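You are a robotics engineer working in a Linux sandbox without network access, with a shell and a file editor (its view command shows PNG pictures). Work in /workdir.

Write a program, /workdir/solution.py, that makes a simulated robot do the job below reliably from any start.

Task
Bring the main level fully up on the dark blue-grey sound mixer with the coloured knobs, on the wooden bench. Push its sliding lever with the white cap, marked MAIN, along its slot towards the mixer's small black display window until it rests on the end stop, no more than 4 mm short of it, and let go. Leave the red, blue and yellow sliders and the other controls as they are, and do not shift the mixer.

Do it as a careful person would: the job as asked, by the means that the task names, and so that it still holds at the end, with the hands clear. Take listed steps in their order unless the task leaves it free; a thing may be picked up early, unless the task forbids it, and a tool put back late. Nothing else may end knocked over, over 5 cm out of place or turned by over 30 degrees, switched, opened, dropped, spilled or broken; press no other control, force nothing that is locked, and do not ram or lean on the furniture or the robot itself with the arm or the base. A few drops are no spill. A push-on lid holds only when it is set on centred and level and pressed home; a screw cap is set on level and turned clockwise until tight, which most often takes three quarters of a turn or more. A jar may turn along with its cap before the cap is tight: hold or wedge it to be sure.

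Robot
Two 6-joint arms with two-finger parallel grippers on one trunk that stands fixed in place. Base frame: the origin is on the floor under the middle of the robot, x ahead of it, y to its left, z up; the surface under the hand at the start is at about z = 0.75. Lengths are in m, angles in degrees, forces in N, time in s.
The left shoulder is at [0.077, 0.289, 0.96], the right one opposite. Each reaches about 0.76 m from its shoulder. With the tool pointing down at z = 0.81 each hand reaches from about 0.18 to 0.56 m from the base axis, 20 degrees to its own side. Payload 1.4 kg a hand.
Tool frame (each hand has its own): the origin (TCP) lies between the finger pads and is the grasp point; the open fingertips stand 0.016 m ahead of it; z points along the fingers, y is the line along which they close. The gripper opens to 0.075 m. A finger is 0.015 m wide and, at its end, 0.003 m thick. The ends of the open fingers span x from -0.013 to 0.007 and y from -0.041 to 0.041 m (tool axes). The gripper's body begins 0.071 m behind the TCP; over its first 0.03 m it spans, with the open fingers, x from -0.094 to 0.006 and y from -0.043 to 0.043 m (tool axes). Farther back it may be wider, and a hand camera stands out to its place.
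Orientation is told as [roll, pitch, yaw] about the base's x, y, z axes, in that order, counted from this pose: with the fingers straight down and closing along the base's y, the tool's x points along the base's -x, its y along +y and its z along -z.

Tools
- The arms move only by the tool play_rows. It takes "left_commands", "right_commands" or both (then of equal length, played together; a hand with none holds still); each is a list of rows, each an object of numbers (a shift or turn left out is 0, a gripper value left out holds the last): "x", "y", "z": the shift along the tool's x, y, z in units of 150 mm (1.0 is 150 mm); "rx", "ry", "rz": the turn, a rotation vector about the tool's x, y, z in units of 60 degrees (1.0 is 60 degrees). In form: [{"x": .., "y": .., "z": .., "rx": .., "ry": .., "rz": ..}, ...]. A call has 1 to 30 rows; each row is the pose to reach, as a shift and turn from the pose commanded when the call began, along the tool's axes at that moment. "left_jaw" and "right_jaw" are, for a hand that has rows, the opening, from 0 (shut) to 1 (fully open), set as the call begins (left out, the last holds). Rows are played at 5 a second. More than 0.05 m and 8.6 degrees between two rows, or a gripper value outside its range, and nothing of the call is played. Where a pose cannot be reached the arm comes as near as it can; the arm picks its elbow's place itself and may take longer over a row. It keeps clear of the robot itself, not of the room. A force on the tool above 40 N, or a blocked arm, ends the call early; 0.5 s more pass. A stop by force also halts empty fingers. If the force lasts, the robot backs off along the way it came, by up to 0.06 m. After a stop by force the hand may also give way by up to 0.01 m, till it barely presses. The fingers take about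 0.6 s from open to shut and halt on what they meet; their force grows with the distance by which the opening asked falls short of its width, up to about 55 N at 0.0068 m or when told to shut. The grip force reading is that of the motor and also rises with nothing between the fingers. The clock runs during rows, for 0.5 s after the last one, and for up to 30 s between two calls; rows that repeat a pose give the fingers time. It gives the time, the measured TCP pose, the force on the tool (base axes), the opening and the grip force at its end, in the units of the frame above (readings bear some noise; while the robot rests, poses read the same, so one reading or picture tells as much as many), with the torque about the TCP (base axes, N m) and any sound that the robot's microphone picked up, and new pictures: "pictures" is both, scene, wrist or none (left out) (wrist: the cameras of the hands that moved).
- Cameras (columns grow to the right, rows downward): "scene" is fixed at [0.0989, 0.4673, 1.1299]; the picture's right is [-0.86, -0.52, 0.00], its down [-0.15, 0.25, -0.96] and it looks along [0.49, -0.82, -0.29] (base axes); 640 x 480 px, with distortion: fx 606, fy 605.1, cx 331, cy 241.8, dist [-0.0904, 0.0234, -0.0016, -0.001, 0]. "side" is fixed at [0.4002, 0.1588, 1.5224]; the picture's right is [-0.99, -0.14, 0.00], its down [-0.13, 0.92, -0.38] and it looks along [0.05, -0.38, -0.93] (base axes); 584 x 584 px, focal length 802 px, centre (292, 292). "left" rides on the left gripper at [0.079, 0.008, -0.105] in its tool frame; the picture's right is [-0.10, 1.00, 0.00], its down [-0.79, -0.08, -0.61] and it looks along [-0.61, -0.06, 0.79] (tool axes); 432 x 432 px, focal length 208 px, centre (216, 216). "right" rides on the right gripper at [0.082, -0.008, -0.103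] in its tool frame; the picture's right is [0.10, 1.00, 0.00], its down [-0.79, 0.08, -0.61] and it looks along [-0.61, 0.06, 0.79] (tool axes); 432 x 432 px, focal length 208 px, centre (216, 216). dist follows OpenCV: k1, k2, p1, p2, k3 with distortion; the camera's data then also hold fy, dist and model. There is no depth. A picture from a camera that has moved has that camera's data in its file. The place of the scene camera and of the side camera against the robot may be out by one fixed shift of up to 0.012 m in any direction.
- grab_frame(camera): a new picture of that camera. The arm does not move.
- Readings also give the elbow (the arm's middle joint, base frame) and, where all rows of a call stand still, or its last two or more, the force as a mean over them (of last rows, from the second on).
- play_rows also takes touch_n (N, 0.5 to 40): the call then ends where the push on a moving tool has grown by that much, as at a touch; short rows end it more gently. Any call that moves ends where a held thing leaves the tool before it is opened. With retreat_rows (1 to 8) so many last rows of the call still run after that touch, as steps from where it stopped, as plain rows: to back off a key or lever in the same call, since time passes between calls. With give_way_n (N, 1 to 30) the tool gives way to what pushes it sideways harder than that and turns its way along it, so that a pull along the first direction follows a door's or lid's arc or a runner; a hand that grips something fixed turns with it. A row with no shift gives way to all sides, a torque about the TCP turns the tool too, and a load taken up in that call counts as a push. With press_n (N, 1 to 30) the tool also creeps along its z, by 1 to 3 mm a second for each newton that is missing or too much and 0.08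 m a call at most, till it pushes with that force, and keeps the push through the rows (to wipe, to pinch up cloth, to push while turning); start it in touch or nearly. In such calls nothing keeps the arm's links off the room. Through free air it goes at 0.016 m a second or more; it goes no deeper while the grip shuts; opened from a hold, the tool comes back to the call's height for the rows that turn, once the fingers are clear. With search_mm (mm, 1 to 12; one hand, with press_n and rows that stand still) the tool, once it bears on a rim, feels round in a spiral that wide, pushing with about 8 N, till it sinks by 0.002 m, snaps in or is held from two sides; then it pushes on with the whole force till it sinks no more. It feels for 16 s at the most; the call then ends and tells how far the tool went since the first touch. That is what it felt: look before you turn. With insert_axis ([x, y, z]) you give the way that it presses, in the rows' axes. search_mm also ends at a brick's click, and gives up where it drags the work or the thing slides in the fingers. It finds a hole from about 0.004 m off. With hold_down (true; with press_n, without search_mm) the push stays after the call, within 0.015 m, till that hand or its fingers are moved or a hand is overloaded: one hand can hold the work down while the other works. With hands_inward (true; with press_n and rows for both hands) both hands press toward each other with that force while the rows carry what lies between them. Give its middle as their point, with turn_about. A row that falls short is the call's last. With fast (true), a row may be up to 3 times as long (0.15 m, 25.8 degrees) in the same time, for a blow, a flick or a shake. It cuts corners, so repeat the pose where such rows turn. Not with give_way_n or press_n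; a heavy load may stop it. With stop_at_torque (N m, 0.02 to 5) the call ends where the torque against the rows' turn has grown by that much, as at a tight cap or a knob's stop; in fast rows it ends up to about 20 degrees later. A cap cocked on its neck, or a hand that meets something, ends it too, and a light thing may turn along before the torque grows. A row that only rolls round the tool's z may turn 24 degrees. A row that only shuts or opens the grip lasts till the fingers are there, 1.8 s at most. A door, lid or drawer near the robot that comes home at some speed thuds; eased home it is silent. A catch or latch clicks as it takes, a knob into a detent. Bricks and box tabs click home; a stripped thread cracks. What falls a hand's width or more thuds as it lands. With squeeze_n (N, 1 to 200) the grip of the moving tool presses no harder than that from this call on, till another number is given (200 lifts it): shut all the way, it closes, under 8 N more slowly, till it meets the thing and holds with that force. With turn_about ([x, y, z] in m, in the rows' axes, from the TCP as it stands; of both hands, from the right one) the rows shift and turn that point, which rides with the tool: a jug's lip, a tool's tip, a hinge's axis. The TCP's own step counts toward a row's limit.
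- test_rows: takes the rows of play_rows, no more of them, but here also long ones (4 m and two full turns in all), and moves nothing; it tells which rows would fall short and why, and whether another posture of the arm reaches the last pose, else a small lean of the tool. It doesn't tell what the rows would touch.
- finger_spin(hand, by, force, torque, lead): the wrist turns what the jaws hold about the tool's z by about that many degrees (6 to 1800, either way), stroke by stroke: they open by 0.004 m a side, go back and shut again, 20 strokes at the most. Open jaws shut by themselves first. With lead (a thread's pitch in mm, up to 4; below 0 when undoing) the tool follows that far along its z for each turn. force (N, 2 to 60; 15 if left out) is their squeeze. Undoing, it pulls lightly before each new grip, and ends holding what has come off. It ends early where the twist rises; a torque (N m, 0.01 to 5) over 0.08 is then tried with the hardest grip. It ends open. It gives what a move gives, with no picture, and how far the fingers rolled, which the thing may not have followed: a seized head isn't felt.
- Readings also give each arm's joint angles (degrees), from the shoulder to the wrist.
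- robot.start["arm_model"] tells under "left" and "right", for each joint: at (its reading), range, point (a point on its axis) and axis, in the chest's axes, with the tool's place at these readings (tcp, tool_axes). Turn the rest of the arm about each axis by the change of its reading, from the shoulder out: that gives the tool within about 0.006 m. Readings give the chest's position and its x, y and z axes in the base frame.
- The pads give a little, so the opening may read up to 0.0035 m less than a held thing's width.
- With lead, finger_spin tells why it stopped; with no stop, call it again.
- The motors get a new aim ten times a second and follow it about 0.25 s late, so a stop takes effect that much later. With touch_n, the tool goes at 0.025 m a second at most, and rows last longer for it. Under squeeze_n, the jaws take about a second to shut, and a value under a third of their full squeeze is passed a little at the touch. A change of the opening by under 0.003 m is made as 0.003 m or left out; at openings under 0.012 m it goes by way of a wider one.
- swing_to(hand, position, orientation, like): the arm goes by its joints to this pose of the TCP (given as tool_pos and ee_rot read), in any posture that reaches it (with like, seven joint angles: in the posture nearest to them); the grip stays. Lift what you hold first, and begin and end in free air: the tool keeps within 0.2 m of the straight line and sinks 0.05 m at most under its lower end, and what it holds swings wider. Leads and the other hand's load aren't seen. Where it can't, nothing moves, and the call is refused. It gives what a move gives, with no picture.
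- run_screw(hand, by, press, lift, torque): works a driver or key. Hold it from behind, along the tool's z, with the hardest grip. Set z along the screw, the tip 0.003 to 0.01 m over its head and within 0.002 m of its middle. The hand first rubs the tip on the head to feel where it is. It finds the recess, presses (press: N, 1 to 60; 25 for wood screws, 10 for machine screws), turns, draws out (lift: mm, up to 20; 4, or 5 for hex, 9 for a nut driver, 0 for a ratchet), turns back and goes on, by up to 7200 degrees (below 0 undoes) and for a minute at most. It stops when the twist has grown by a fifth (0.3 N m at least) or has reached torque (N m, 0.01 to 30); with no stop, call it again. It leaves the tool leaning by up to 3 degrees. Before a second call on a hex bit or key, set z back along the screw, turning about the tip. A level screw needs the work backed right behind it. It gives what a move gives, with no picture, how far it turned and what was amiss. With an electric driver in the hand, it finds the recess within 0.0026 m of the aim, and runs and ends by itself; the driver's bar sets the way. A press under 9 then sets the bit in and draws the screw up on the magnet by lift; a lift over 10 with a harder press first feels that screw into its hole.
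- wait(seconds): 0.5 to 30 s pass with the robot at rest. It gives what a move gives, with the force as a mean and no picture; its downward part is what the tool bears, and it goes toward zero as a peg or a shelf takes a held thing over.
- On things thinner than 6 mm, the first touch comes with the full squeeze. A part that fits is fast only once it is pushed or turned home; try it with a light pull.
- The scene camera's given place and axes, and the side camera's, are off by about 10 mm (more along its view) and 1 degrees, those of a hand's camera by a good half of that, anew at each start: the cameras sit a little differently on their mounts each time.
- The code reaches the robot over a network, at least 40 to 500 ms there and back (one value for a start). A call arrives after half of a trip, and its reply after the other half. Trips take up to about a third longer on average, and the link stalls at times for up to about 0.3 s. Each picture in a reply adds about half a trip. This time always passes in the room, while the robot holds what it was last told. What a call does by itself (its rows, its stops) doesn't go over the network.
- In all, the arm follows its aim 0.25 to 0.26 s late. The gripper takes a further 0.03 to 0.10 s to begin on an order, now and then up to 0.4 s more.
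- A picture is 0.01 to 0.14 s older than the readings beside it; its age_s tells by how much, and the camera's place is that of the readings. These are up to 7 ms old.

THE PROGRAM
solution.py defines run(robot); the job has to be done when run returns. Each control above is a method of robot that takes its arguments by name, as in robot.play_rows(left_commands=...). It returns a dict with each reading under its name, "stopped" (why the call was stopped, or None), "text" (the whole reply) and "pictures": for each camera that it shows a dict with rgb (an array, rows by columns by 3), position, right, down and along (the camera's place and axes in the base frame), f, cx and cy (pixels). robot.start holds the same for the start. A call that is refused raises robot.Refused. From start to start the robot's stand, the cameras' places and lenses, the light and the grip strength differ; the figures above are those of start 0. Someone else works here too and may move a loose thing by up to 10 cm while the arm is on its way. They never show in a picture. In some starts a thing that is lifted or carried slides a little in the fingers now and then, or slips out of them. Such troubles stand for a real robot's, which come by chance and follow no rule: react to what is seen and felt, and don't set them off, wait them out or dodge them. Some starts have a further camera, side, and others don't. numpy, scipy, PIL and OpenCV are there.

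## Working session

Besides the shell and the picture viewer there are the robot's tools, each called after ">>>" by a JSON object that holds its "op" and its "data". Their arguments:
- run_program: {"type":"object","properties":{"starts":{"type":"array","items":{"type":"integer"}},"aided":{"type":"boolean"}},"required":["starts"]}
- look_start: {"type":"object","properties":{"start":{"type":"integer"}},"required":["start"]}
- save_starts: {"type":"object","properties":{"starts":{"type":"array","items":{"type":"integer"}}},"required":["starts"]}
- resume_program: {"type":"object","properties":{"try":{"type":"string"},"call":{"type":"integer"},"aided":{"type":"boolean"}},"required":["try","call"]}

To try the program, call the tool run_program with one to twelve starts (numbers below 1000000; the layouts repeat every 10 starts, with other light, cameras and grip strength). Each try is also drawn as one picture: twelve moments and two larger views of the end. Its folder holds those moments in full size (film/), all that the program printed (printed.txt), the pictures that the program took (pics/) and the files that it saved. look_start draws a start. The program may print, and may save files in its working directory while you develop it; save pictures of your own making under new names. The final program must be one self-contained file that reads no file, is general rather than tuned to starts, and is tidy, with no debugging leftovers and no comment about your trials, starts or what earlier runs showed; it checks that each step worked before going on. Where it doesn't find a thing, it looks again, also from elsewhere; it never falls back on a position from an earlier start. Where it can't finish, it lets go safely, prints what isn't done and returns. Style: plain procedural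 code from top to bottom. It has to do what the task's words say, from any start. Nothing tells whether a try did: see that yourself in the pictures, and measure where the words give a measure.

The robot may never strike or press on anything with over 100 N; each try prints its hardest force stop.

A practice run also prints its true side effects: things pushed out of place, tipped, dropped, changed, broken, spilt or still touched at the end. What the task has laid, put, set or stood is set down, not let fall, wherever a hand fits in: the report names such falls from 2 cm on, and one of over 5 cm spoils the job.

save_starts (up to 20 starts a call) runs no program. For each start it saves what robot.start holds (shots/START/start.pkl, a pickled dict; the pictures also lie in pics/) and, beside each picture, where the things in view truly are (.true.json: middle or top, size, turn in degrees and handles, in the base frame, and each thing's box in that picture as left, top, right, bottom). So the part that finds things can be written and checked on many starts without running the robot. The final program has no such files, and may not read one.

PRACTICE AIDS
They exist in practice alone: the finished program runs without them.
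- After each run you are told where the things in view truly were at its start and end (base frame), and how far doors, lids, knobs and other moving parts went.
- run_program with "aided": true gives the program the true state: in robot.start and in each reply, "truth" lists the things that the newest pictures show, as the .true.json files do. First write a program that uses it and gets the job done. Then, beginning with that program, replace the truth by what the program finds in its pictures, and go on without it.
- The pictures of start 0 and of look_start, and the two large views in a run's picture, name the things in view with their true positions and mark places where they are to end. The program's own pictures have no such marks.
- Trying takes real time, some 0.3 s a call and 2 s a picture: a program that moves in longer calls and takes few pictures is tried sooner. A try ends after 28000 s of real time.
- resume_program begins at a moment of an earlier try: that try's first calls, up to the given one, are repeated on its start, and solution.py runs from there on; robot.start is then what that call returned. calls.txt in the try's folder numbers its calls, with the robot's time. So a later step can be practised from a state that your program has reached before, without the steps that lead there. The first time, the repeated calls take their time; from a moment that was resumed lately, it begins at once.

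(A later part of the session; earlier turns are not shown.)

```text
truly, at the start (base frame, m): main fader middle [0.517, -0.022, 0.802], slid to 0.0 (shut 0.0, open 0.06); mic fader middle [0.517, 0.122, 0.802], slid to 0.0 (shut 0.0, open 0.06); aux fader middle [0.517, 0.076, 0.802], slid to 0.0 (shut 0.0, open 0.06); tape fader middle [0.517, 0.03, 0.802], slid to 0.0 (shut 0.0, open 0.06); headphone plug middle [0.52, 0.255, 0.793], turned -90.0 degrees; tape play key middle [0.513, -0.165, 0.802], slid to -0.0 (shut 0.0, open 0.004); tape rewind key middle [0.513, -0.123, 0.802], slid to -0.0 (shut 0.0, open 0.004); tape volume knob middle [0.485, -0.217, 0.779], turned to 135.0 degrees (shut 0.0, open 270.0); tape stop key middle [0.513, -0.207, 0.802], slid to -0.0 (shut 0.0, open 0.004); headphone amplifier middle [0.52, 0.262, 0.768], turned -90.0 degrees; burn key middle [0.575, 0.232, 0.78], slid to -0.0 (shut 0.0, open 0.002); mic mute key middle [0.607, 0.122, 0.797], slid to -0.0 (shut 0.0, open 0.002); aux mute key middle [0.607, 0.076, 0.797], slid to -0.0 (shut 0.0, open 0.002); lid release key middle [0.572, 0.282, 0.781], slid to -0.0 (shut 0.0, open 0.002); tape mute key middle [0.607, 0.03, 0.797], slid to -0.0 (shut 0.0, open 0.002); headphone cord middle [0.612, 0.191, 0.777]
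truly, at the end (base frame, m): main fader middle [0.577, -0.022, 0.802], slid to 0.06 (shut 0.0, open 0.06); tape volume knob middle [0.485, -0.217, 0.779], turned to 135.0 degrees (shut 0.0, open 270.0); tape stop key middle [0.513, -0.207, 0.802], slid to -0.0 (shut 0.0, open 0.004); headphone plug middle [0.52, 0.255, 0.793], turned -90.0 degrees; tape play key middle [0.513, -0.165, 0.802], slid to -0.0 (shut 0.0, open 0.004); headphone amplifier middle [0.52, 0.262, 0.768], turned -90.0 degrees; tape rewind key middle [0.513, -0.123, 0.802], slid to -0.0 (shut 0.0, open 0.004); mic fader middle [0.517, 0.122, 0.802], slid to 0.0 (shut 0.0, open 0.06); low c piano key middle [0.538, -0.316, 0.78], turned to -0.0 degrees (shut 0.0, open 4.0); low d piano key middle [0.532, -0.339, 0.78], turned to -0.0 degrees (shut 0.0, open 4.0); aux fader middle [0.517, 0.076, 0.802], slid to 0.0 (shut 0.0, open 0.06); low e piano key middle [0.538, -0.363, 0.78], turned to -0.0 degrees (shut 0.0, open 4.0); low f piano key middle [0.538, -0.381, 0.78], turned to -0.0 degrees (shut 0.0, open 4.0); lid release key middle [0.572, 0.282, 0.781], slid to -0.0 (shut 0.0, open 0.002); low c sharp piano key middle [0.566, -0.328, 0.786], turned to -0.0 degrees (shut 0.0, open 4.0); low g piano key middle [0.532, -0.405, 0.78], turned to -0.0 degrees (shut 0.0, open 4.0)
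truly, parts that move: main fader slides from 0 (shut) to 60 (open) mm: 0 at the start, 0 to 60 on the way, 60 at the end; mic fader slides from 0 (shut) to 60 (open) mm: 0 at the start, 0 to 0 on the way, 0 at the end; aux fader slides from 0 (shut) to 60 (open) mm: 0 at the start, 0 to 0 on the way, 0 at the end; tape fader slides from 0 (shut) to 60 (open) mm: 0 at the start, 0 to 0 on the way, 0 at the end; tape play key slides from 0 (shut) to 4 (open) mm: -0 at the start, -0 to -0 on the way, -0 at the end; tape rewind key slides from 0 (shut) to 4 (open) mm: -0 at the start, -0 to -0 on the way, -0 at the end; tape volume knob turns from 0 (shut) to 270 (open) degrees: 135 at the start, 135 to 135 on the way, 135 at the end; tape stop key slides from 0 (shut) to 4 (open) mm: -0 at the start, -0 to -0 on the way, -0 at the end
Levels in mm: [-0.4 -0.7 -0.8  0.2]
Levels in mm: [59.9 -0.6 -0.8 -0.3]
MAIN is at its end stop.

start 207: the program ran to its end; ended at 78 s after 35 calls; force stops 0; side effects: none; picture: runs/012_start207/film.png
truly, at the start (base frame, m): main fader middle [0.467, 0.028, 0.802], slid to 0.0 (shut 0.0, open 0.06); tape play key middle [0.463, -0.115, 0.802], slid to -0.0 (shut 0.0, open 0.004); tape stop key middle [0.463, -0.157, 0.802], slid to -0.0 (shut 0.0, open 0.004); tape volume knob middle [0.435, -0.167, 0.779], turned to 135.0 degrees (shut 0.0, open 270.0); tape rewind key middle [0.463, -0.073, 0.802], slid to -0.0 (shut 0.0, open 0.004); mic fader middle [0.467, 0.172, 0.802], slid to 0.0 (shut 0.0, open 0.06); aux fader middle [0.467, 0.126, 0.802], slid to 0.0 (shut 0.0, open 0.06); tape fader middle [0.467, 0.08, 0.802], slid to 0.0 (shut 0.0, open 0.06); tape player lid middle [0.538, -0.115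, 0.801], turned to -0.0 degrees (shut 0.0, open 90.0); headphone plug middle [0.47, 0.305, 0.793], turned -90.0 degrees; low c piano key middle [0.488, -0.266, 0.78], turned to -0.0 degrees (shut 0.0, open 4.0); low d piano key middle [0.482, -0.289, 0.78], turned to -0.0 degrees (shut 0.0, open 4.0); headphone amplifier middle [0.47, 0.312, 0.768], turned -90.0 degrees; low c sharp piano key middle [0.516, -0.278, 0.786], turned to -0.0 degrees (shut 0.0, open 4.0); mic mute key middle [0.557, 0.172, 0.797], slid to -0.0 (shut 0.0, open 0.002); aux mute key middle [0.557, 0.126, 0.797], slid to -0.0 (shut 0.0, open 0.002)
truly, at the end (base frame, m): main fader middle [0.527, 0.028, 0.802], slid to 0.06 (shut 0.0, open 0.06); tape volume knob middle [0.435, -0.167, 0.779], turned to 135.0 degrees (shut 0.0, open 270.0); tape stop key middle [0.463, -0.157, 0.802], slid to -0.0 (shut 0.0, open 0.004); mic fader middle [0.467, 0.172, 0.802], slid to 0.0 (shut 0.0, open 0.06); headphone plug middle [0.47, 0.305, 0.793], turned -90.0 degrees; aux fader middle [0.467, 0.126, 0.802], slid to 0.0 (shut 0.0, open 0.06); tape play key middle [0.463, -0.115, 0.802], slid to -0.0 (shut 0.0, open 0.004); low d piano key middle [0.482, -0.289, 0.78], turned to -0.0 degrees (shut 0.0, open 4.0); headphone amplifier middle [0.47, 0.312, 0.768], turned -90.0 degrees; low c piano key middle [0.488, -0.266, 0.78], turned to -0.0 degrees (shut 0.0, open 4.0); low e piano key middle [0.488, -0.313, 0.78], turned to -0.0 degrees (shut 0.0, open 4.0); low f piano key middle [0.488, -0.331, 0.78], turned to -0.0 degrees (shut 0.0, open 4.0); low g piano key middle [0.482, -0.355, 0.78], turned to -0.0 degrees (shut 0.0, open 4.0); tape rewind key middle [0.463, -0.073, 0.802], slid to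 -0.0 (shut 0.0, open 0.004); tape fader middle [0.467, 0.08, 0.802], slid to 0.0 (shut 0.0, open 0.06); low c sharp piano key middle [0.516, -0.278, 0.786], turned to -0.0 degrees (shut 0.0, open 4.0)
truly, parts that move: main fader slides from 0 (shut) to 60 (open) mm: 0 at the start, 0 to 60 on the way, 60 at the end; tape play key slides from 0 (shut) to 4 (open) mm: -0 at the start, -0 to -0 on the way, -0 at the end; tape stop key slides from 0 (shut) to 4 (open) mm: -0 at the start, -0 to -0 on the way, -0 at the end; tape volume knob turns from 0 (shut) to 270 (open) degrees: 135 at the start, 135 to 135 on the way, 135 at the end; tape rewind key slides from 0 (shut) to 4 (open) mm: -0 at the start, -0 to -0 on the way, -0 at the end; mic fader slides from 0 (shut) to 60 (open) mm: 0 at the start, 0 to 0 on the way, 0 at the end; aux fader slides from 0 (shut) to 60 (open) mm: 0 at the start, 0 to 0 on the way, 0 at the end; tape fader slides from 0 (shut) to 60 (open) mm: 0 at the start, 0 to 0 on the way, 0 at the end
Levels in mm: [-0.1 -0.7 -1.  -0. ]
Levels in mm: [59.8 -1.6 -0.7 -0.2]
MAIN is at its end stop.

start 208: the program ran to its end; ended at 65 s after 35 calls; force stops 0; side effects: none; picture: runs/012_start208/film.png
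truly, at the start (base frame, m): main fader middle [0.467, -0.022, 0.802], slid to 0.0 (shut 0.0, open 0.06); tape play key middle [0.463, -0.165, 0.802], slid to -0.0 (shut 0.0, open 0.004); tape rewind key middle [0.463, -0.123, 0.802], slid to -0.0 (shut 0.0, open 0.004); tape stop key middle [0.463, -0.207, 0.802], slid to -0.0 (shut 0.0, open 0.004); aux fader middle [0.467, 0.076, 0.802], slid to 0.0 (shut 0.0, open 0.06); tape volume knob middle [0.435, -0.217, 0.779], turned to 135.0 degrees (shut 0.0, open 270.0); tape fader middle [0.467, 0.03, 0.802], slid to 0.0 (shut 0.0, open 0.06); mic fader middle [0.467, 0.122, 0.802], slid to 0.0 (shut 0.0, open 0.06); tape player lid middle [0.538, -0.165, 0.801], turned to -0.0 degrees (shut 0.0, open 90.0); headphone plug middle [0.47, 0.255, 0.793], turned -90.0 degrees; low c piano key middle [0.488, -0.316, 0.78], turned to -0.0 degrees (shut 0.0, open 4.0); low d piano key middle [0.482, -0.339, 0.78], turned to -0.0 degrees (shut 0.0, open 4.0); aux mute key middle [0.557, 0.076, 0.797], slid to -0.0 (shut 0.0, open 0.002); tape mute key middle [0.557, 0.03, 0.797], slid to -0.0 (shut 0.0, open 0.002); headphone amplifier middle [0.47, 0.262, 0.768], turned -90.0 degrees; mic mute key middle [0.557, 0.122, 0.797], slid to -0.0 (shut 0.0, open 0.002)
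truly, at the end (base frame, m): main fader middle [0.527, -0.022, 0.802], slid to 0.06 (shut 0.0, open 0.06); tape volume knob middle [0.435, -0.217, 0.779], turned to 135.0 degrees (shut 0.0, open 270.0); tape stop key middle [0.463, -0.207, 0.802], slid to -0.0 (shut 0.0, open 0.004); tape play key middle [0.463, -0.165, 0.802], slid to -0.0 (shut 0.0, open 0.004); headphone plug middle [0.47, 0.255, 0.793], turned -90.0 degrees; tape rewind key middle [0.463, -0.123, 0.802], slid to -0.0 (shut 0.0, open 0.004); headphone amplifier middle [0.47, 0.262, 0.768], turned -90.0 degrees; mic fader middle [0.467, 0.122, 0.802], slid to 0.0 (shut 0.0, open 0.06); low c piano key middle [0.488, -0.316, 0.78], turned to -0.0 degrees (shut 0.0, open 4.0); low d piano key middle [0.482, -0.339, 0.78], turned to -0.0 degrees (shut 0.0, open 4.0); aux fader middle [0.467, 0.076, 0.802], slid to 0.0 (shut 0.0, open 0.06); low e piano key middle [0.488, -0.363, 0.78], turned to -0.0 degrees (shut 0.0, open 4.0); burn key middle [0.525, 0.232, 0.78], slid to -0.0 (shut 0.0, open 0.002); lid release key middle [0.522, 0.282, 0.781], slid to -0.0 (shut 0.0, open 0.002); low c sharp piano key middle [0.516, -0.328, 0.786], turned to -0.0 degrees (shut 0.0, open 4.0); low f piano key middle [0.488, -0.381, 0.78], turned to -0.0 degrees (shut 0.0, open 4.0)
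truly, parts that move: main fader slides from 0 (shut) to 60 (open) mm: 0 at the start, 0 to 60 on the way, 60 at the end; tape play key slides from 0 (shut) to 4 (open) mm: -0 at the start, -0 to -0 on the way, -0 at the end; tape rewind key slides from 0 (shut) to 4 (open) mm: -0 at the start, -0 to -0 on the way, -0 at the end; tape stop key slides from 0 (shut) to 4 (open) mm: -0 at the start, -0 to -0 on the way, -0 at the end; aux fader slides from 0 (shut) to 60 (open) mm: 0 at the start, 0 to 0 on the way, 0 at the end; tape volume knob turns from 0 (shut) to 270 (open) degrees: 135 at the start, 135 to 135 on the way, 135 at the end; tape fader slides from 0 (shut) to 60 (open) mm: 0 at the start, 0 to 0 on the way, 0 at the end; mic fader slides from 0 (shut) to 60 (open) mm: 0 at the start, 0 to 0 on the way, 0 at the end
Levels in mm: [ 0.  -0.5 -1.2 -0.7]
Levels in mm: [59.8 -0.8 -0.8 -0.7]
MAIN is at its end stop.

start 209: the program ran to its end; ended at 67 s after 35 calls; force stops 0; side effects: none; picture: runs/012_start209/film.png
truly, at the start (base frame, m): main fader middle [0.517, -0.022, 0.802], slid to 0.0 (shut 0.0, open 0.06); tape volume knob middle [0.485, -0.217, 0.779], turned to 135.0 degrees (shut 0.0, open 270.0); tape stop key middle [0.513, -0.207, 0.802], slid to -0.0 (shut 0.0, open 0.004); mic fader middle [0.517, 0.122, 0.802], slid to 0.0 (shut 0.0, open 0.06); tape play key middle [0.513, -0.165, 0.802], slid to -0.0 (shut 0.0, open 0.004); aux fader middle [0.517, 0.076, 0.802], slid to 0.0 (shut 0.0, open 0.06); tape rewind key middle [0.513, -0.123, 0.802], slid to -0.0 (shut 0.0, open 0.004); tape fader middle [0.517, 0.03, 0.802], slid to 0.0 (shut 0.0, open 0.06); headphone plug middle [0.52, 0.255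, 0.793], turned -90.0 degrees; headphone amplifier middle [0.52, 0.262, 0.768], turned -90.0 degrees; low c piano key middle [0.538, -0.316, 0.78], turned to -0.0 degrees (shut 0.0, open 4.0); low d piano key middle [0.532, -0.339, 0.78], turned to -0.0 degrees (shut 0.0, open 4.0); tape player lid middle [0.588, -0.165, 0.801], turned to -0.0 degrees (shut 0.0, open 90.0); low e piano key middle [0.538, -0.363, 0.78], turned to -0.0 degrees (shut 0.0, open 4.0); low c sharp piano key middle [0.566, -0.328, 0.786], turned to -0.0 degrees (shut 0.0, open 4.0); burn key middle [0.575, 0.232, 0.78], slid to -0.0 (shut 0.0, open 0.002)
truly, at the end (base frame, m): main fader middle [0.577, -0.022, 0.802], slid to 0.06 (shut 0.0, open 0.06); tape volume knob middle [0.485, -0.217, 0.779], turned to 135.0 degrees (shut 0.0, open 270.0); tape stop key middle [0.513, -0.207, 0.802], slid to -0.0 (shut 0.0, open 0.004); headphone plug middle [0.52, 0.255, 0.793], turned -90.0 degrees; tape play key middle [0.513, -0.165, 0.802], slid to -0.0 (shut 0.0, open 0.004); headphone amplifier middle [0.52, 0.262, 0.768], turned -90.0 degrees; tape rewind key middle [0.513, -0.123, 0.802], slid to -0.0 (shut 0.0, open 0.004); mic fader middle [0.517, 0.122, 0.802], slid to 0.0 (shut 0.0, open 0.06); low c piano key middle [0.538, -0.316, 0.78], turned to -0.0 degrees (shut 0.0, open 4.0); low d piano key middle [0.532, -0.339, 0.78], turned to -0.0 degrees (shut 0.0, open 4.0); aux fader middle [0.517, 0.076, 0.802], slid to 0.0 (shut 0.0, open 0.06); low e piano key middle [0.538, -0.363, 0.78], turned to -0.0 degrees (shut 0.0, open 4.0); low f piano key middle [0.538, -0.381, 0.78], turned to -0.0 degrees (shut 0.0, open 4.0); burn key middle [0.575, 0.232, 0.78], slid to -0.0 (shut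 0.0, open 0.002); low c sharp piano key middle [0.566, -0.328, 0.786], turned to -0.0 degrees (shut 0.0, open 4.0); low g piano key middle [0.532, -0.405, 0.78], turned to -0.0 degrees (shut 0.0, open 4.0)
truly, parts that move: main fader slides from 0 (shut) to 60 (open) mm: 0 at the start, 0 to 60 on the way, 60 at the end; tape volume knob turns from 0 (shut) to 270 (open) degrees: 135 at the start, 135 to 135 on the way, 135 at the end; tape stop key slides from 0 (shut) to 4 (open) mm: -0 at the start, -0 to -0 on the way, -0 at the end; mic fader slides from 0 (shut) to 60 (open) mm: 0 at the start, 0 to 0 on the way, 0 at the end; tape play key slides from 0 (shut) to 4 (open) mm: -0 at the start, -0 to -0 on the way, -0 at the end; aux fader slides from 0 (shut) to 60 (open) mm: 0 at the start, 0 to 0 on the way, 0 at the end; tape rewind key slides from 0 (shut) to 4 (open) mm: -0 at the start, -0 to -0 on the way, -0 at the end; tape fader slides from 0 (shut) to 60 (open) mm: 0 at the start, 0 to 0 on the way, 0 at the end
Levels in mm: [-0.  -0.5 -0.3 -0.2]
Levels in mm: [60.  -1.1 -0.9 -0.2]
MAIN is at its end stop.

start 210: the program ran to its end; ended at 61 s after 35 calls; force stops 0; side effects: none; picture: runs/012_start210/film.png
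truly, at the start (base frame, m): main fader middle [0.517, -0.022, 0.802], slid to 0.0 (shut 0.0, open 0.06); mic fader middle [0.517, 0.122, 0.802], slid to 0.0 (shut 0.0, open 0.06); aux fader middle [0.517, 0.076, 0.802], slid to 0.0 (shut 0.0, open 0.06); tape fader middle [0.517, 0.03, 0.802], slid to 0.0 (shut 0.0, open 0.06); headphone plug middle [0.52, 0.255, 0.793], turned -90.0 degrees; tape play key middle [0.513, -0.165, 0.802], slid to -0.0 (shut 0.0, open 0.004); tape rewind key middle [0.513, -0.123, 0.802], slid to -0.0 (shut 0.0, open 0.004); tape stop key middle [0.513, -0.207, 0.802], slid to -0.0 (shut 0.0, open 0.004); tape volume knob middle [0.485, -0.217, 0.779], turned to 135.0 degrees (shut 0.0, open 270.0); headphone amplifier middle [0.52, 0.262, 0.768], turned -90.0 degrees; burn key middle [0.575, 0.232, 0.78], slid to -0.0 (shut 0.0, open 0.002); mic mute key middle [0.607, 0.122, 0.797], slid to -0.0 (shut 0.0, open 0.002); aux mute key middle [0.607, 0.076, 0.797], slid to -0.0 (shut 0.0, open 0.002); lid release key middle [0.572, 0.282, 0.781], slid to -0.0 (shut 0.0, open 0.002); tape mute key middle [0.607, 0.03, 0.797], slid to -0.0 (shut 0.0, open 0.002); headphone cord middle [0.612, 0.191, 0.777]
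truly, at the end (base frame, m): main fader middle [0.577, -0.022, 0.802], slid to 0.06 (shut 0.0, open 0.06); tape volume knob middle [0.485, -0.217, 0.779], turned to 135.0 degrees (shut 0.0, open 270.0); tape stop key middle [0.513, -0.207, 0.802], slid to -0.0 (shut 0.0, open 0.004); tape play key middle [0.513, -0.165, 0.802], slid to -0.0 (shut 0.0, open 0.004); headphone plug middle [0.52, 0.255, 0.793], turned -90.0 degrees; tape rewind key middle [0.513, -0.123, 0.802], slid to -0.0 (shut 0.0, open 0.004); headphone amplifier middle [0.52, 0.262, 0.768], turned -90.0 degrees; mic fader middle [0.517, 0.122, 0.802], slid to 0.0 (shut 0.0, open 0.06); low c piano key middle [0.538, -0.316, 0.78], turned to -0.0 degrees (shut 0.0, open 4.0); low d piano key middle [0.532, -0.339, 0.78], turned to -0.0 degrees (shut 0.0, open 4.0); aux fader middle [0.517, 0.076, 0.802], slid to 0.0 (shut 0.0, open 0.06); low e piano key middle [0.538, -0.363, 0.78], turned to -0.0 degrees (shut 0.0, open 4.0); low f piano key middle [0.538, -0.381, 0.78], turned to -0.0 degrees (shut 0.0, open 4.0); low c sharp piano key middle [0.566, -0.328, 0.786], turned to -0.0 degrees (shut 0.0, open 4.0); lid release key middle [0.572, 0.282, 0.781], slid to -0.0 (shut 0.0, open 0.002); burn key middle [0.575, 0.232, 0.78], slid to -0.0 (shut 0.0, open 0.002)
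truly, parts that move: main fader slides from 0 (shut) to 60 (open) mm: 0 at the start, 0 to 60 on the way, 60 at the end; mic fader slides from 0 (shut) to 60 (open) mm: 0 at the start, 0 to 0 on the way, 0 at the end; aux fader slides from 0 (shut) to 60 (open) mm: 0 at the start, 0 to 0 on the way, 0 at the end; tape fader slides from 0 (shut) to 60 (open) mm: 0 at the start, 0 to 0 on the way, 0 at the end; tape play key slides from 0 (shut) to 4 (open) mm: -0 at the start, -0 to -0 on the way, -0 at the end; tape rewind key slides from 0 (shut) to 4 (open) mm: -0 at the start, -0 to -0 on the way, -0 at the end; tape stop key slides from 0 (shut) to 4 (open) mm: -0 at the start, -0 to -0 on the way, -0 at the end; tape volume knob turns from 0 (shut) to 270 (open) degrees: 135 at the start, 135 to 135 on the way, 135 at the end
Levels in mm: [-0.  -0.4 -0.5 -0.2]
Levels in mm: [59.9 -0.6 -0.3 -0.4]
MAIN is at its end stop.

start 211: the program ran to its end; ended at 66 s after 35 calls; force stops 0; side effects: none; picture: runs/012_start211/film.png
truly, at the start (base frame, m): main fader middle [0.467, 0.028, 0.802], slid to 0.0 (shut 0.0, open 0.06); tape play key middle [0.463, -0.115, 0.802], slid to -0.0 (shut 0.0, open 0.004); tape rewind key middle [0.463, -0.073, 0.802], slid to -0.0 (shut 0.0, open 0.004); tape stop key middle [0.463, -0.157, 0.802], slid to -0.0 (shut 0.0, open 0.004); tape volume knob middle [0.435, -0.167, 0.779], turned to 135.0 degrees (shut 0.0, open 270.0); aux fader middle [0.467, 0.126, 0.802], slid to 0.0 (shut 0.0, open 0.06); mic fader middle [0.467, 0.172, 0.802], slid to 0.0 (shut 0.0, open 0.06); tape fader middle [0.467, 0.08, 0.802], slid to 0.0 (shut 0.0, open 0.06); tape player lid middle [0.538, -0.115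, 0.801], turned to -0.0 degrees (shut 0.0, open 90.0); low c piano key middle [0.488, -0.266, 0.78], turned to -0.0 degrees (shut 0.0, open 4.0); low d piano key middle [0.482, -0.289, 0.78], turned to -0.0 degrees (shut 0.0, open 4.0); headphone plug middle [0.47, 0.305, 0.793], turned -90.0 degrees; tape player middle [0.572, -0.115, 0.774], turned -90.0 degrees; low c sharp piano key middle [0.516, -0.278, 0.786], turned to -0.0 degrees (shut 0.0, open 4.0); low e piano key middle [0.488, -0.313, 0.78], turned to -0.0 degrees (shut 0.0, open 4.0); aux mute key middle [0.557, 0.126, 0.797], slid to -0.0 (shut 0.0, open 0.002)
truly, at the end (base frame, m): main fader middle [0.527, 0.028, 0.802], slid to 0.06 (shut 0.0, open 0.06); tape volume knob middle [0.435, -0.167, 0.779], turned to 135.0 degrees (shut 0.0, open 270.0); tape stop key middle [0.463, -0.157, 0.802], slid to -0.0 (shut 0.0, open 0.004); mic fader middle [0.467, 0.172, 0.802], slid to 0.0 (shut 0.0, open 0.06); headphone plug middle [0.47, 0.305, 0.793], turned -90.0 degrees; tape play key middle [0.463, -0.115, 0.802], slid to -0.0 (shut 0.0, open 0.004); low d piano key middle [0.482, -0.289, 0.78], turned to -0.0 degrees (shut 0.0, open 4.0); headphone amplifier middle [0.47, 0.312, 0.768], turned -90.0 degrees; low c piano key middle [0.488, -0.266, 0.78], turned to -0.0 degrees (shut 0.0, open 4.0); aux fader middle [0.467, 0.126, 0.802], slid to 0.0 (shut 0.0, open 0.06); low e piano key middle [0.488, -0.313, 0.78], turned to -0.0 degrees (shut 0.0, open 4.0); low f piano key middle [0.488, -0.331, 0.78], turned to -0.0 degrees (shut 0.0, open 4.0); low g piano key middle [0.482, -0.355, 0.78], turned to -0.0 degrees (shut 0.0, open 4.0); tape rewind key middle [0.463, -0.073, 0.802], slid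 to -0.0 (shut 0.0, open 0.004); low c sharp piano key middle [0.516, -0.278, 0.786], turned to -0.0 degrees (shut 0.0, open 4.0); tape fader middle [0.467, 0.08, 0.802], slid to 0.0 (shut 0.0, open 0.06)
truly, parts that move: main fader slides from 0 (shut) to 60 (open) mm: 0 at the start, 0 to 60 on the way, 60 at the end; tape play key slides from 0 (shut) to 4 (open) mm: -0 at the start, -0 to -0 on the way, -0 at the end; tape rewind key slides from 0 (shut) to 4 (open) mm: -0 at the start, -0 to -0 on the way, -0 at the end; tape stop key slides from 0 (shut) to 4 (open) mm: -0 at the start, -0 to -0 on the way, -0 at the end; tape volume knob turns from 0 (shut) to 270 (open) degrees: 135 at the start, 135 to 135 on the way, 135 at the end; aux fader slides from 0 (shut) to 60 (open) mm: 0 at the start, 0 to 0 on the way, 0 at the end; mic fader slides from 0 (shut) to 60 (open) mm: 0 at the start, 0 to 0 on the way, 0 at the end; tape fader slides from 0 (shut) to 60 (open) mm: 0 at the start, 0 to 0 on the way, 0 at the end
Levels in mm: [-0.1 -0.9 -0.8 -0.5]
Levels in mm: [59.7 -1.4 -1.4 -0.5]
MAIN is at its end stop.
```

View /workdir/runs/012_start209/film.png

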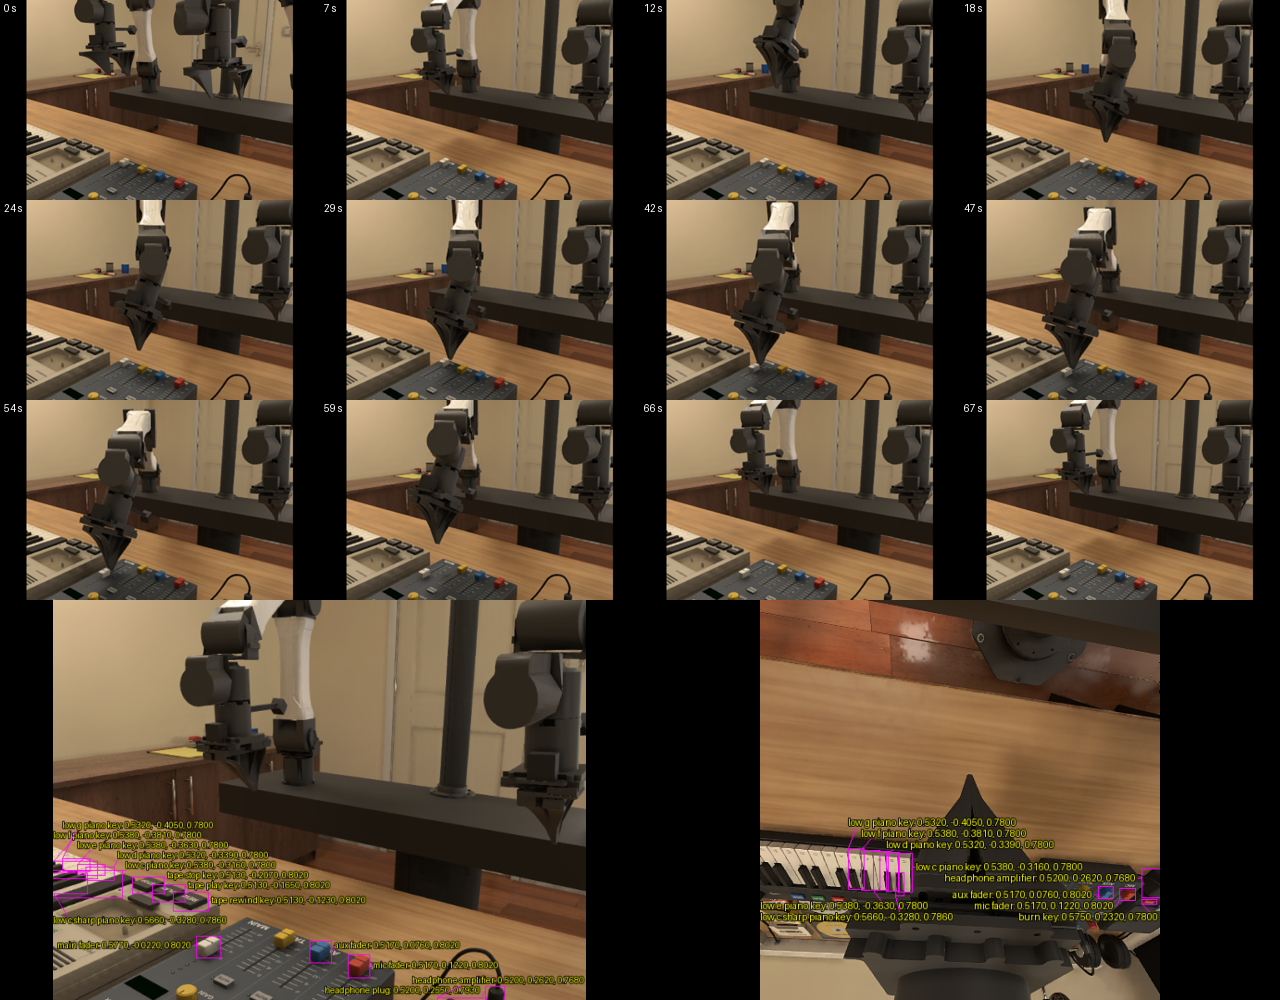

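```bash
cd /workdir; cmp core.py solution.py && echo same; ls runs/012_start209 runs/012_start209/film; cat runs/012_start2*/printed.txt | sort | uniq -c | sort -rn | head -5; grep -nE "open\(|imwrite|imread|pickle|truth|np\.load|np\.save" solution.py
```

```text
same
runs/012_start209:
calls.txt
film
film.png
pics
printed.txt
solution.py

runs/012_start209/film:
00_0s.png
01_7s.png
02_12s.png
03_18s.png
04_24s.png
05_29s.png
06_42s.png
07_47s.png
08_54s.png
09_59s.png
10_66s.png
11_67s.png
     12 MAIN is at its end stop.
      1 Levels in mm: [60.  -1.1 -0.9 -0.2]
      1 Levels in mm: [59.9 -1.1 -1.4 -0.7]
      1 Levels in mm: [59.9 -0.9 -1.7 -1. ]
      1 Levels in mm: [59.9 -0.6 -0.8 -0.3]
```

>>> {"op": "run_program", "data": {"starts": [1234,5077,20481,33338,77776,123455,250002,404049,555553,718280,864201,999997]}}

```text
start 1234: the program ran to its end; ended at 63 s after 35 calls; force stops 0; side effects: none; picture: runs/013_start1234/film.png
truly, at the start (base frame, m): main fader middle [0.467, 0.028, 0.802], slid to 0.0 (shut 0.0, open 0.06); tape rewind key middle [0.463, -0.073, 0.802], slid to -0.0 (shut 0.0, open 0.004); tape play key middle [0.463, -0.115, 0.802], slid to -0.0 (shut 0.0, open 0.004); mic fader middle [0.467, 0.172, 0.802], slid to 0.0 (shut 0.0, open 0.06); tape stop key middle [0.463, -0.157, 0.802], slid to -0.0 (shut 0.0, open 0.004); tape volume knob middle [0.435, -0.167, 0.779], turned to 135.0 degrees (shut 0.0, open 270.0); aux fader middle [0.467, 0.126, 0.802], slid to 0.0 (shut 0.0, open 0.06); headphone plug middle [0.47, 0.305, 0.793], turned -90.0 degrees; tape fader middle [0.467, 0.08, 0.802], slid to 0.0 (shut 0.0, open 0.06); headphone amplifier middle [0.47, 0.312, 0.768], turned -90.0 degrees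; tape player lid middle [0.538, -0.115, 0.801], turned to -0.0 degrees (shut 0.0, open 90.0); burn key middle [0.525, 0.282, 0.78], slid to -0.0 (shut 0.0, open 0.002); mic mute key middle [0.557, 0.172, 0.797], slid to -0.0 (shut 0.0, open 0.002); aux mute key middle [0.557, 0.126, 0.797], slid to -0.0 (shut 0.0, open 0.002); lid release key middle [0.522, 0.332, 0.781], slid to -0.0 (shut 0.0, open 0.002); headphone cord middle [0.562, 0.241, 0.777]
truly, at the end (base frame, m): main fader middle [0.527, 0.028, 0.802], slid to 0.06 (shut 0.0, open 0.06); tape volume knob middle [0.435, -0.167, 0.779], turned to 135.0 degrees (shut 0.0, open 270.0); tape stop key middle [0.463, -0.157, 0.802], slid to -0.0 (shut 0.0, open 0.004); mic fader middle [0.467, 0.172, 0.802], slid to 0.0 (shut 0.0, open 0.06); low d piano key middle [0.482, -0.289, 0.78], turned to -0.0 degrees (shut 0.0, open 4.0); tape play key middle [0.463, -0.115, 0.802], slid to -0.0 (shut 0.0, open 0.004); headphone amplifier middle [0.47, 0.312, 0.768], turned -90.0 degrees; aux fader middle [0.467, 0.126, 0.802], slid to 0.0 (shut 0.0, open 0.06); low e piano key middle [0.488, -0.313, 0.78], turned to -0.0 degrees (shut 0.0, open 4.0); low f piano key middle [0.488, -0.331, 0.78], turned to -0.0 degrees (shut 0.0, open 4.0); low g piano key middle [0.482, -0.355, 0.78], turned to -0.0 degrees (shut 0.0, open 4.0); tape rewind key middle [0.463, -0.073, 0.802], slid to -0.0 (shut 0.0, open 0.004); tape fader middle [0.467, 0.08, 0.802], slid to 0.0 (shut 0.0, open 0.06); low a piano key middle [0.482, -0.376, 0.78], turned to -0.0 degrees (shut 0.0, open 4.0); burn key middle [0.525, 0.282, 0.78], slid to -0.0 (shut 0.0, open 0.002); low f sharp piano key middle [0.516, -0.344, 0.786], turned to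 -0.0 degrees (shut 0.0, open 4.0)
truly, parts that move: main fader slides from 0 (shut) to 60 (open) mm: 0 at the start, 0 to 60 on the way, 60 at the end; tape rewind key slides from 0 (shut) to 4 (open) mm: -0 at the start, -0 to -0 on the way, -0 at the end; tape play key slides from 0 (shut) to 4 (open) mm: -0 at the start, -0 to -0 on the way, -0 at the end; mic fader slides from 0 (shut) to 60 (open) mm: 0 at the start, 0 to 0 on the way, 0 at the end; tape stop key slides from 0 (shut) to 4 (open) mm: -0 at the start, -0 to -0 on the way, -0 at the end; tape volume knob turns from 0 (shut) to 270 (open) degrees: 135 at the start, 135 to 135 on the way, 135 at the end; aux fader slides from 0 (shut) to 60 (open) mm: 0 at the start, 0 to 0 on the way, 0 at the end; tape fader slides from 0 (shut) to 60 (open) mm: 0 at the start, 0 to 0 on the way, 0 at the end
Levels in mm: [-0.3 -1.6 -1.1 -0.5]
Levels in mm: [60.  -1.3 -1.4 -0.6]
MAIN is at its end stop.

start 5077: the program ran to its end; ended at 69 s after 35 calls; force stops 0; side effects: none; picture: runs/013_start5077/film.png
truly, at the start (base frame, m): main fader middle [0.467, 0.028, 0.802], slid to 0.0 (shut 0.0, open 0.06); tape play key middle [0.463, -0.115, 0.802], slid to -0.0 (shut 0.0, open 0.004); tape rewind key middle [0.463, -0.073, 0.802], slid to -0.0 (shut 0.0, open 0.004); tape stop key middle [0.463, -0.157, 0.802], slid to -0.0 (shut 0.0, open 0.004); tape volume knob middle [0.435, -0.167, 0.779], turned to 135.0 degrees (shut 0.0, open 270.0); aux fader middle [0.467, 0.126, 0.802], slid to 0.0 (shut 0.0, open 0.06); tape fader middle [0.467, 0.08, 0.802], slid to 0.0 (shut 0.0, open 0.06); mic fader middle [0.467, 0.172, 0.802], slid to 0.0 (shut 0.0, open 0.06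); tape player lid middle [0.538, -0.115, 0.801], turned to -0.0 degrees (shut 0.0, open 90.0); low c piano key middle [0.488, -0.266, 0.78], turned to -0.0 degrees (shut 0.0, open 4.0); headphone plug middle [0.47, 0.305, 0.793], turned -90.0 degrees; low d piano key middle [0.482, -0.289, 0.78], turned to -0.0 degrees (shut 0.0, open 4.0); aux mute key middle [0.557, 0.126, 0.797], slid to -0.0 (shut 0.0, open 0.002); tape mute key middle [0.557, 0.08, 0.797], slid to -0.0 (shut 0.0, open 0.002); mic mute key middle [0.557, 0.172, 0.797], slid to -0.0 (shut 0.0, open 0.002); low c sharp piano key middle [0.516, -0.278, 0.786], turned to -0.0 degrees (shut 0.0, open 4.0)
truly, at the end (base frame, m): main fader middle [0.527, 0.028, 0.802], slid to 0.06 (shut 0.0, open 0.06); tape volume knob middle [0.435, -0.167, 0.779], turned to 135.0 degrees (shut 0.0, open 270.0); tape stop key middle [0.463, -0.157, 0.802], slid to -0.0 (shut 0.0, open 0.004); mic fader middle [0.467, 0.172, 0.802], slid to 0.0 (shut 0.0, open 0.06); headphone plug middle [0.47, 0.305, 0.793], turned -90.0 degrees; tape play key middle [0.463, -0.115, 0.802], slid to -0.0 (shut 0.0, open 0.004); aux fader middle [0.467, 0.126, 0.802], slid to 0.0 (shut 0.0, open 0.06); low d piano key middle [0.482, -0.289, 0.78], turned to -0.0 degrees (shut 0.0, open 4.0); headphone amplifier middle [0.47, 0.312, 0.768], turned -90.0 degrees; low c piano key middle [0.488, -0.266, 0.78], turned to -0.0 degrees (shut 0.0, open 4.0); low e piano key middle [0.488, -0.313, 0.78], turned to -0.0 degrees (shut 0.0, open 4.0); low f piano key middle [0.488, -0.331, 0.78], turned to -0.0 degrees (shut 0.0, open 4.0); low g piano key middle [0.482, -0.355, 0.78], turned to -0.0 degrees (shut 0.0, open 4.0); tape rewind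 key middle [0.463, -0.073, 0.802], slid to -0.0 (shut 0.0, open 0.004); tape fader middle [0.467, 0.08, 0.802], slid to 0.0 (shut 0.0, open 0.06); low c sharp piano key middle [0.516, -0.278, 0.786], turned to -0.0 degrees (shut 0.0, open 4.0)
truly, parts that move: main fader slides from 0 (shut) to 60 (open) mm: 0 at the start, 0 to 60 on the way, 60 at the end; tape play key slides from 0 (shut) to 4 (open) mm: -0 at the start, -0 to -0 on the way, -0 at the end; tape rewind key slides from 0 (shut) to 4 (open) mm: -0 at the start, -0 to -0 on the way, -0 at the end; tape stop key slides from 0 (shut) to 4 (open) mm: -0 at the start, -0 to -0 on the way, -0 at the end; tape volume knob turns from 0 (shut) to 270 (open) degrees: 135 at the start, 135 to 135 on the way, 135 at the end; aux fader slides from 0 (shut) to 60 (open) mm: 0 at the start, 0 to 0 on the way, 0 at the end; tape fader slides from 0 (shut) to 60 (open) mm: 0 at the start, 0 to 0 on the way, 0 at the end; mic fader slides from 0 (shut) to 60 (open) mm: 0 at the start, 0 to 0 on the way, 0 at the end
Levels in mm: [-0.  -0.6 -0.7 -0.5]
Levels in mm: [60.  -1.  -0.7 -0.3]
MAIN is at its end stop.

start 20481: the program ran to its end; ended at 75 s after 35 calls; force stops 0; side effects: none; picture: runs/013_start20481/film.png
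truly, at the start (base frame, m): main fader middle [0.467, 0.028, 0.802], slid to 0.0 (shut 0.0, open 0.06); tape play key middle [0.463, -0.115, 0.802], slid to -0.0 (shut 0.0, open 0.004); tape stop key middle [0.463, -0.157, 0.802], slid to -0.0 (shut 0.0, open 0.004); tape volume knob middle [0.435, -0.167, 0.779], turned to 135.0 degrees (shut 0.0, open 270.0); tape rewind key middle [0.463, -0.073, 0.802], slid to -0.0 (shut 0.0, open 0.004); mic fader middle [0.467, 0.172, 0.802], slid to 0.0 (shut 0.0, open 0.06); aux fader middle [0.467, 0.126, 0.802], slid to 0.0 (shut 0.0, open 0.06); tape fader middle [0.467, 0.08, 0.802], slid to 0.0 (shut 0.0, open 0.06); headphone plug middle [0.47, 0.305, 0.793], turned -90.0 degrees; tape player lid middle [0.538, -0.115, 0.801], turned to -0.0 degrees (shut 0.0, open 90.0); low c piano key middle [0.488, -0.266, 0.78], turned to -0.0 degrees (shut 0.0, open 4.0); low d piano key middle [0.482, -0.289, 0.78], turned to -0.0 degrees (shut 0.0, open 4.0); headphone amplifier middle [0.47, 0.312, 0.768], turned -90.0 degrees; low c sharp piano key middle [0.516, -0.278, 0.786], turned to -0.0 degrees (shut 0.0, open 4.0); low e piano key middle [0.488, -0.313, 0.78], turned to -0.0 degrees (shut 0.0, open 4.0); mic mute key middle [0.557, 0.172, 0.797], slid to -0.0 (shut 0.0, open 0.002)
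truly, at the end (base frame, m): main fader middle [0.527, 0.028, 0.802], slid to 0.06 (shut 0.0, open 0.06); tape volume knob middle [0.435, -0.167, 0.779], turned to 135.0 degrees (shut 0.0, open 270.0); tape stop key middle [0.463, -0.157, 0.802], slid to -0.0 (shut 0.0, open 0.004); mic fader middle [0.467, 0.172, 0.802], slid to 0.0 (shut 0.0, open 0.06); headphone plug middle [0.47, 0.305, 0.793], turned -90.0 degrees; low d piano key middle [0.482, -0.289, 0.78], turned to -0.0 degrees (shut 0.0, open 4.0); aux fader middle [0.467, 0.126, 0.802], slid to 0.0 (shut 0.0, open 0.06); headphone amplifier middle [0.47, 0.312, 0.768], turned -90.0 degrees; tape play key middle [0.463, -0.115, 0.802], slid to -0.0 (shut 0.0, open 0.004); low c piano key middle [0.488, -0.266, 0.78], turned to -0.0 degrees (shut 0.0, open 4.0); low e piano key middle [0.488, -0.313, 0.78], turned to -0.0 degrees (shut 0.0, open 4.0); low f piano key middle [0.488, -0.331, 0.78], turned to -0.0 degrees (shut 0.0, open 4.0); low g piano key middle [0.482, -0.355, 0.78], turned to -0.0 degrees (shut 0.0, open 4.0); tape fader middle [0.467, 0.08, 0.802], slid to 0.0 (shut 0.0, open 0.06); tape rewind key middle [0.463, -0.073, 0.802], slid to -0.0 (shut 0.0, open 0.004); low c sharp piano key middle [0.516, -0.278, 0.786], turned to -0.0 degrees (shut 0.0, open 4.0)
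truly, parts that move: main fader slides from 0 (shut) to 60 (open) mm: 0 at the start, 0 to 60 on the way, 60 at the end; tape play key slides from 0 (shut) to 4 (open) mm: -0 at the start, -0 to -0 on the way, -0 at the end; tape stop key slides from 0 (shut) to 4 (open) mm: -0 at the start, -0 to -0 on the way, -0 at the end; tape volume knob turns from 0 (shut) to 270 (open) degrees: 135 at the start, 135 to 135 on the way, 135 at the end; tape rewind key slides from 0 (shut) to 4 (open) mm: -0 at the start, -0 to -0 on the way, -0 at the end; mic fader slides from 0 (shut) to 60 (open) mm: 0 at the start, 0 to 0 on the way, 0 at the end; aux fader slides from 0 (shut) to 60 (open) mm: 0 at the start, 0 to 0 on the way, 0 at the end; tape fader slides from 0 (shut) to 60 (open) mm: 0 at the start, 0 to 0 on the way, 0 at the end
Levels in mm: [-0.2 -0.9 -1.5 -0.7]
Levels in mm: [59.8 -2.1 -1.  -0.5]
MAIN is at its end stop.

start 33338: the program ran to its end; ended at 67 s after 35 calls; force stops 0; side effects: none; picture: runs/013_start33338/film.png
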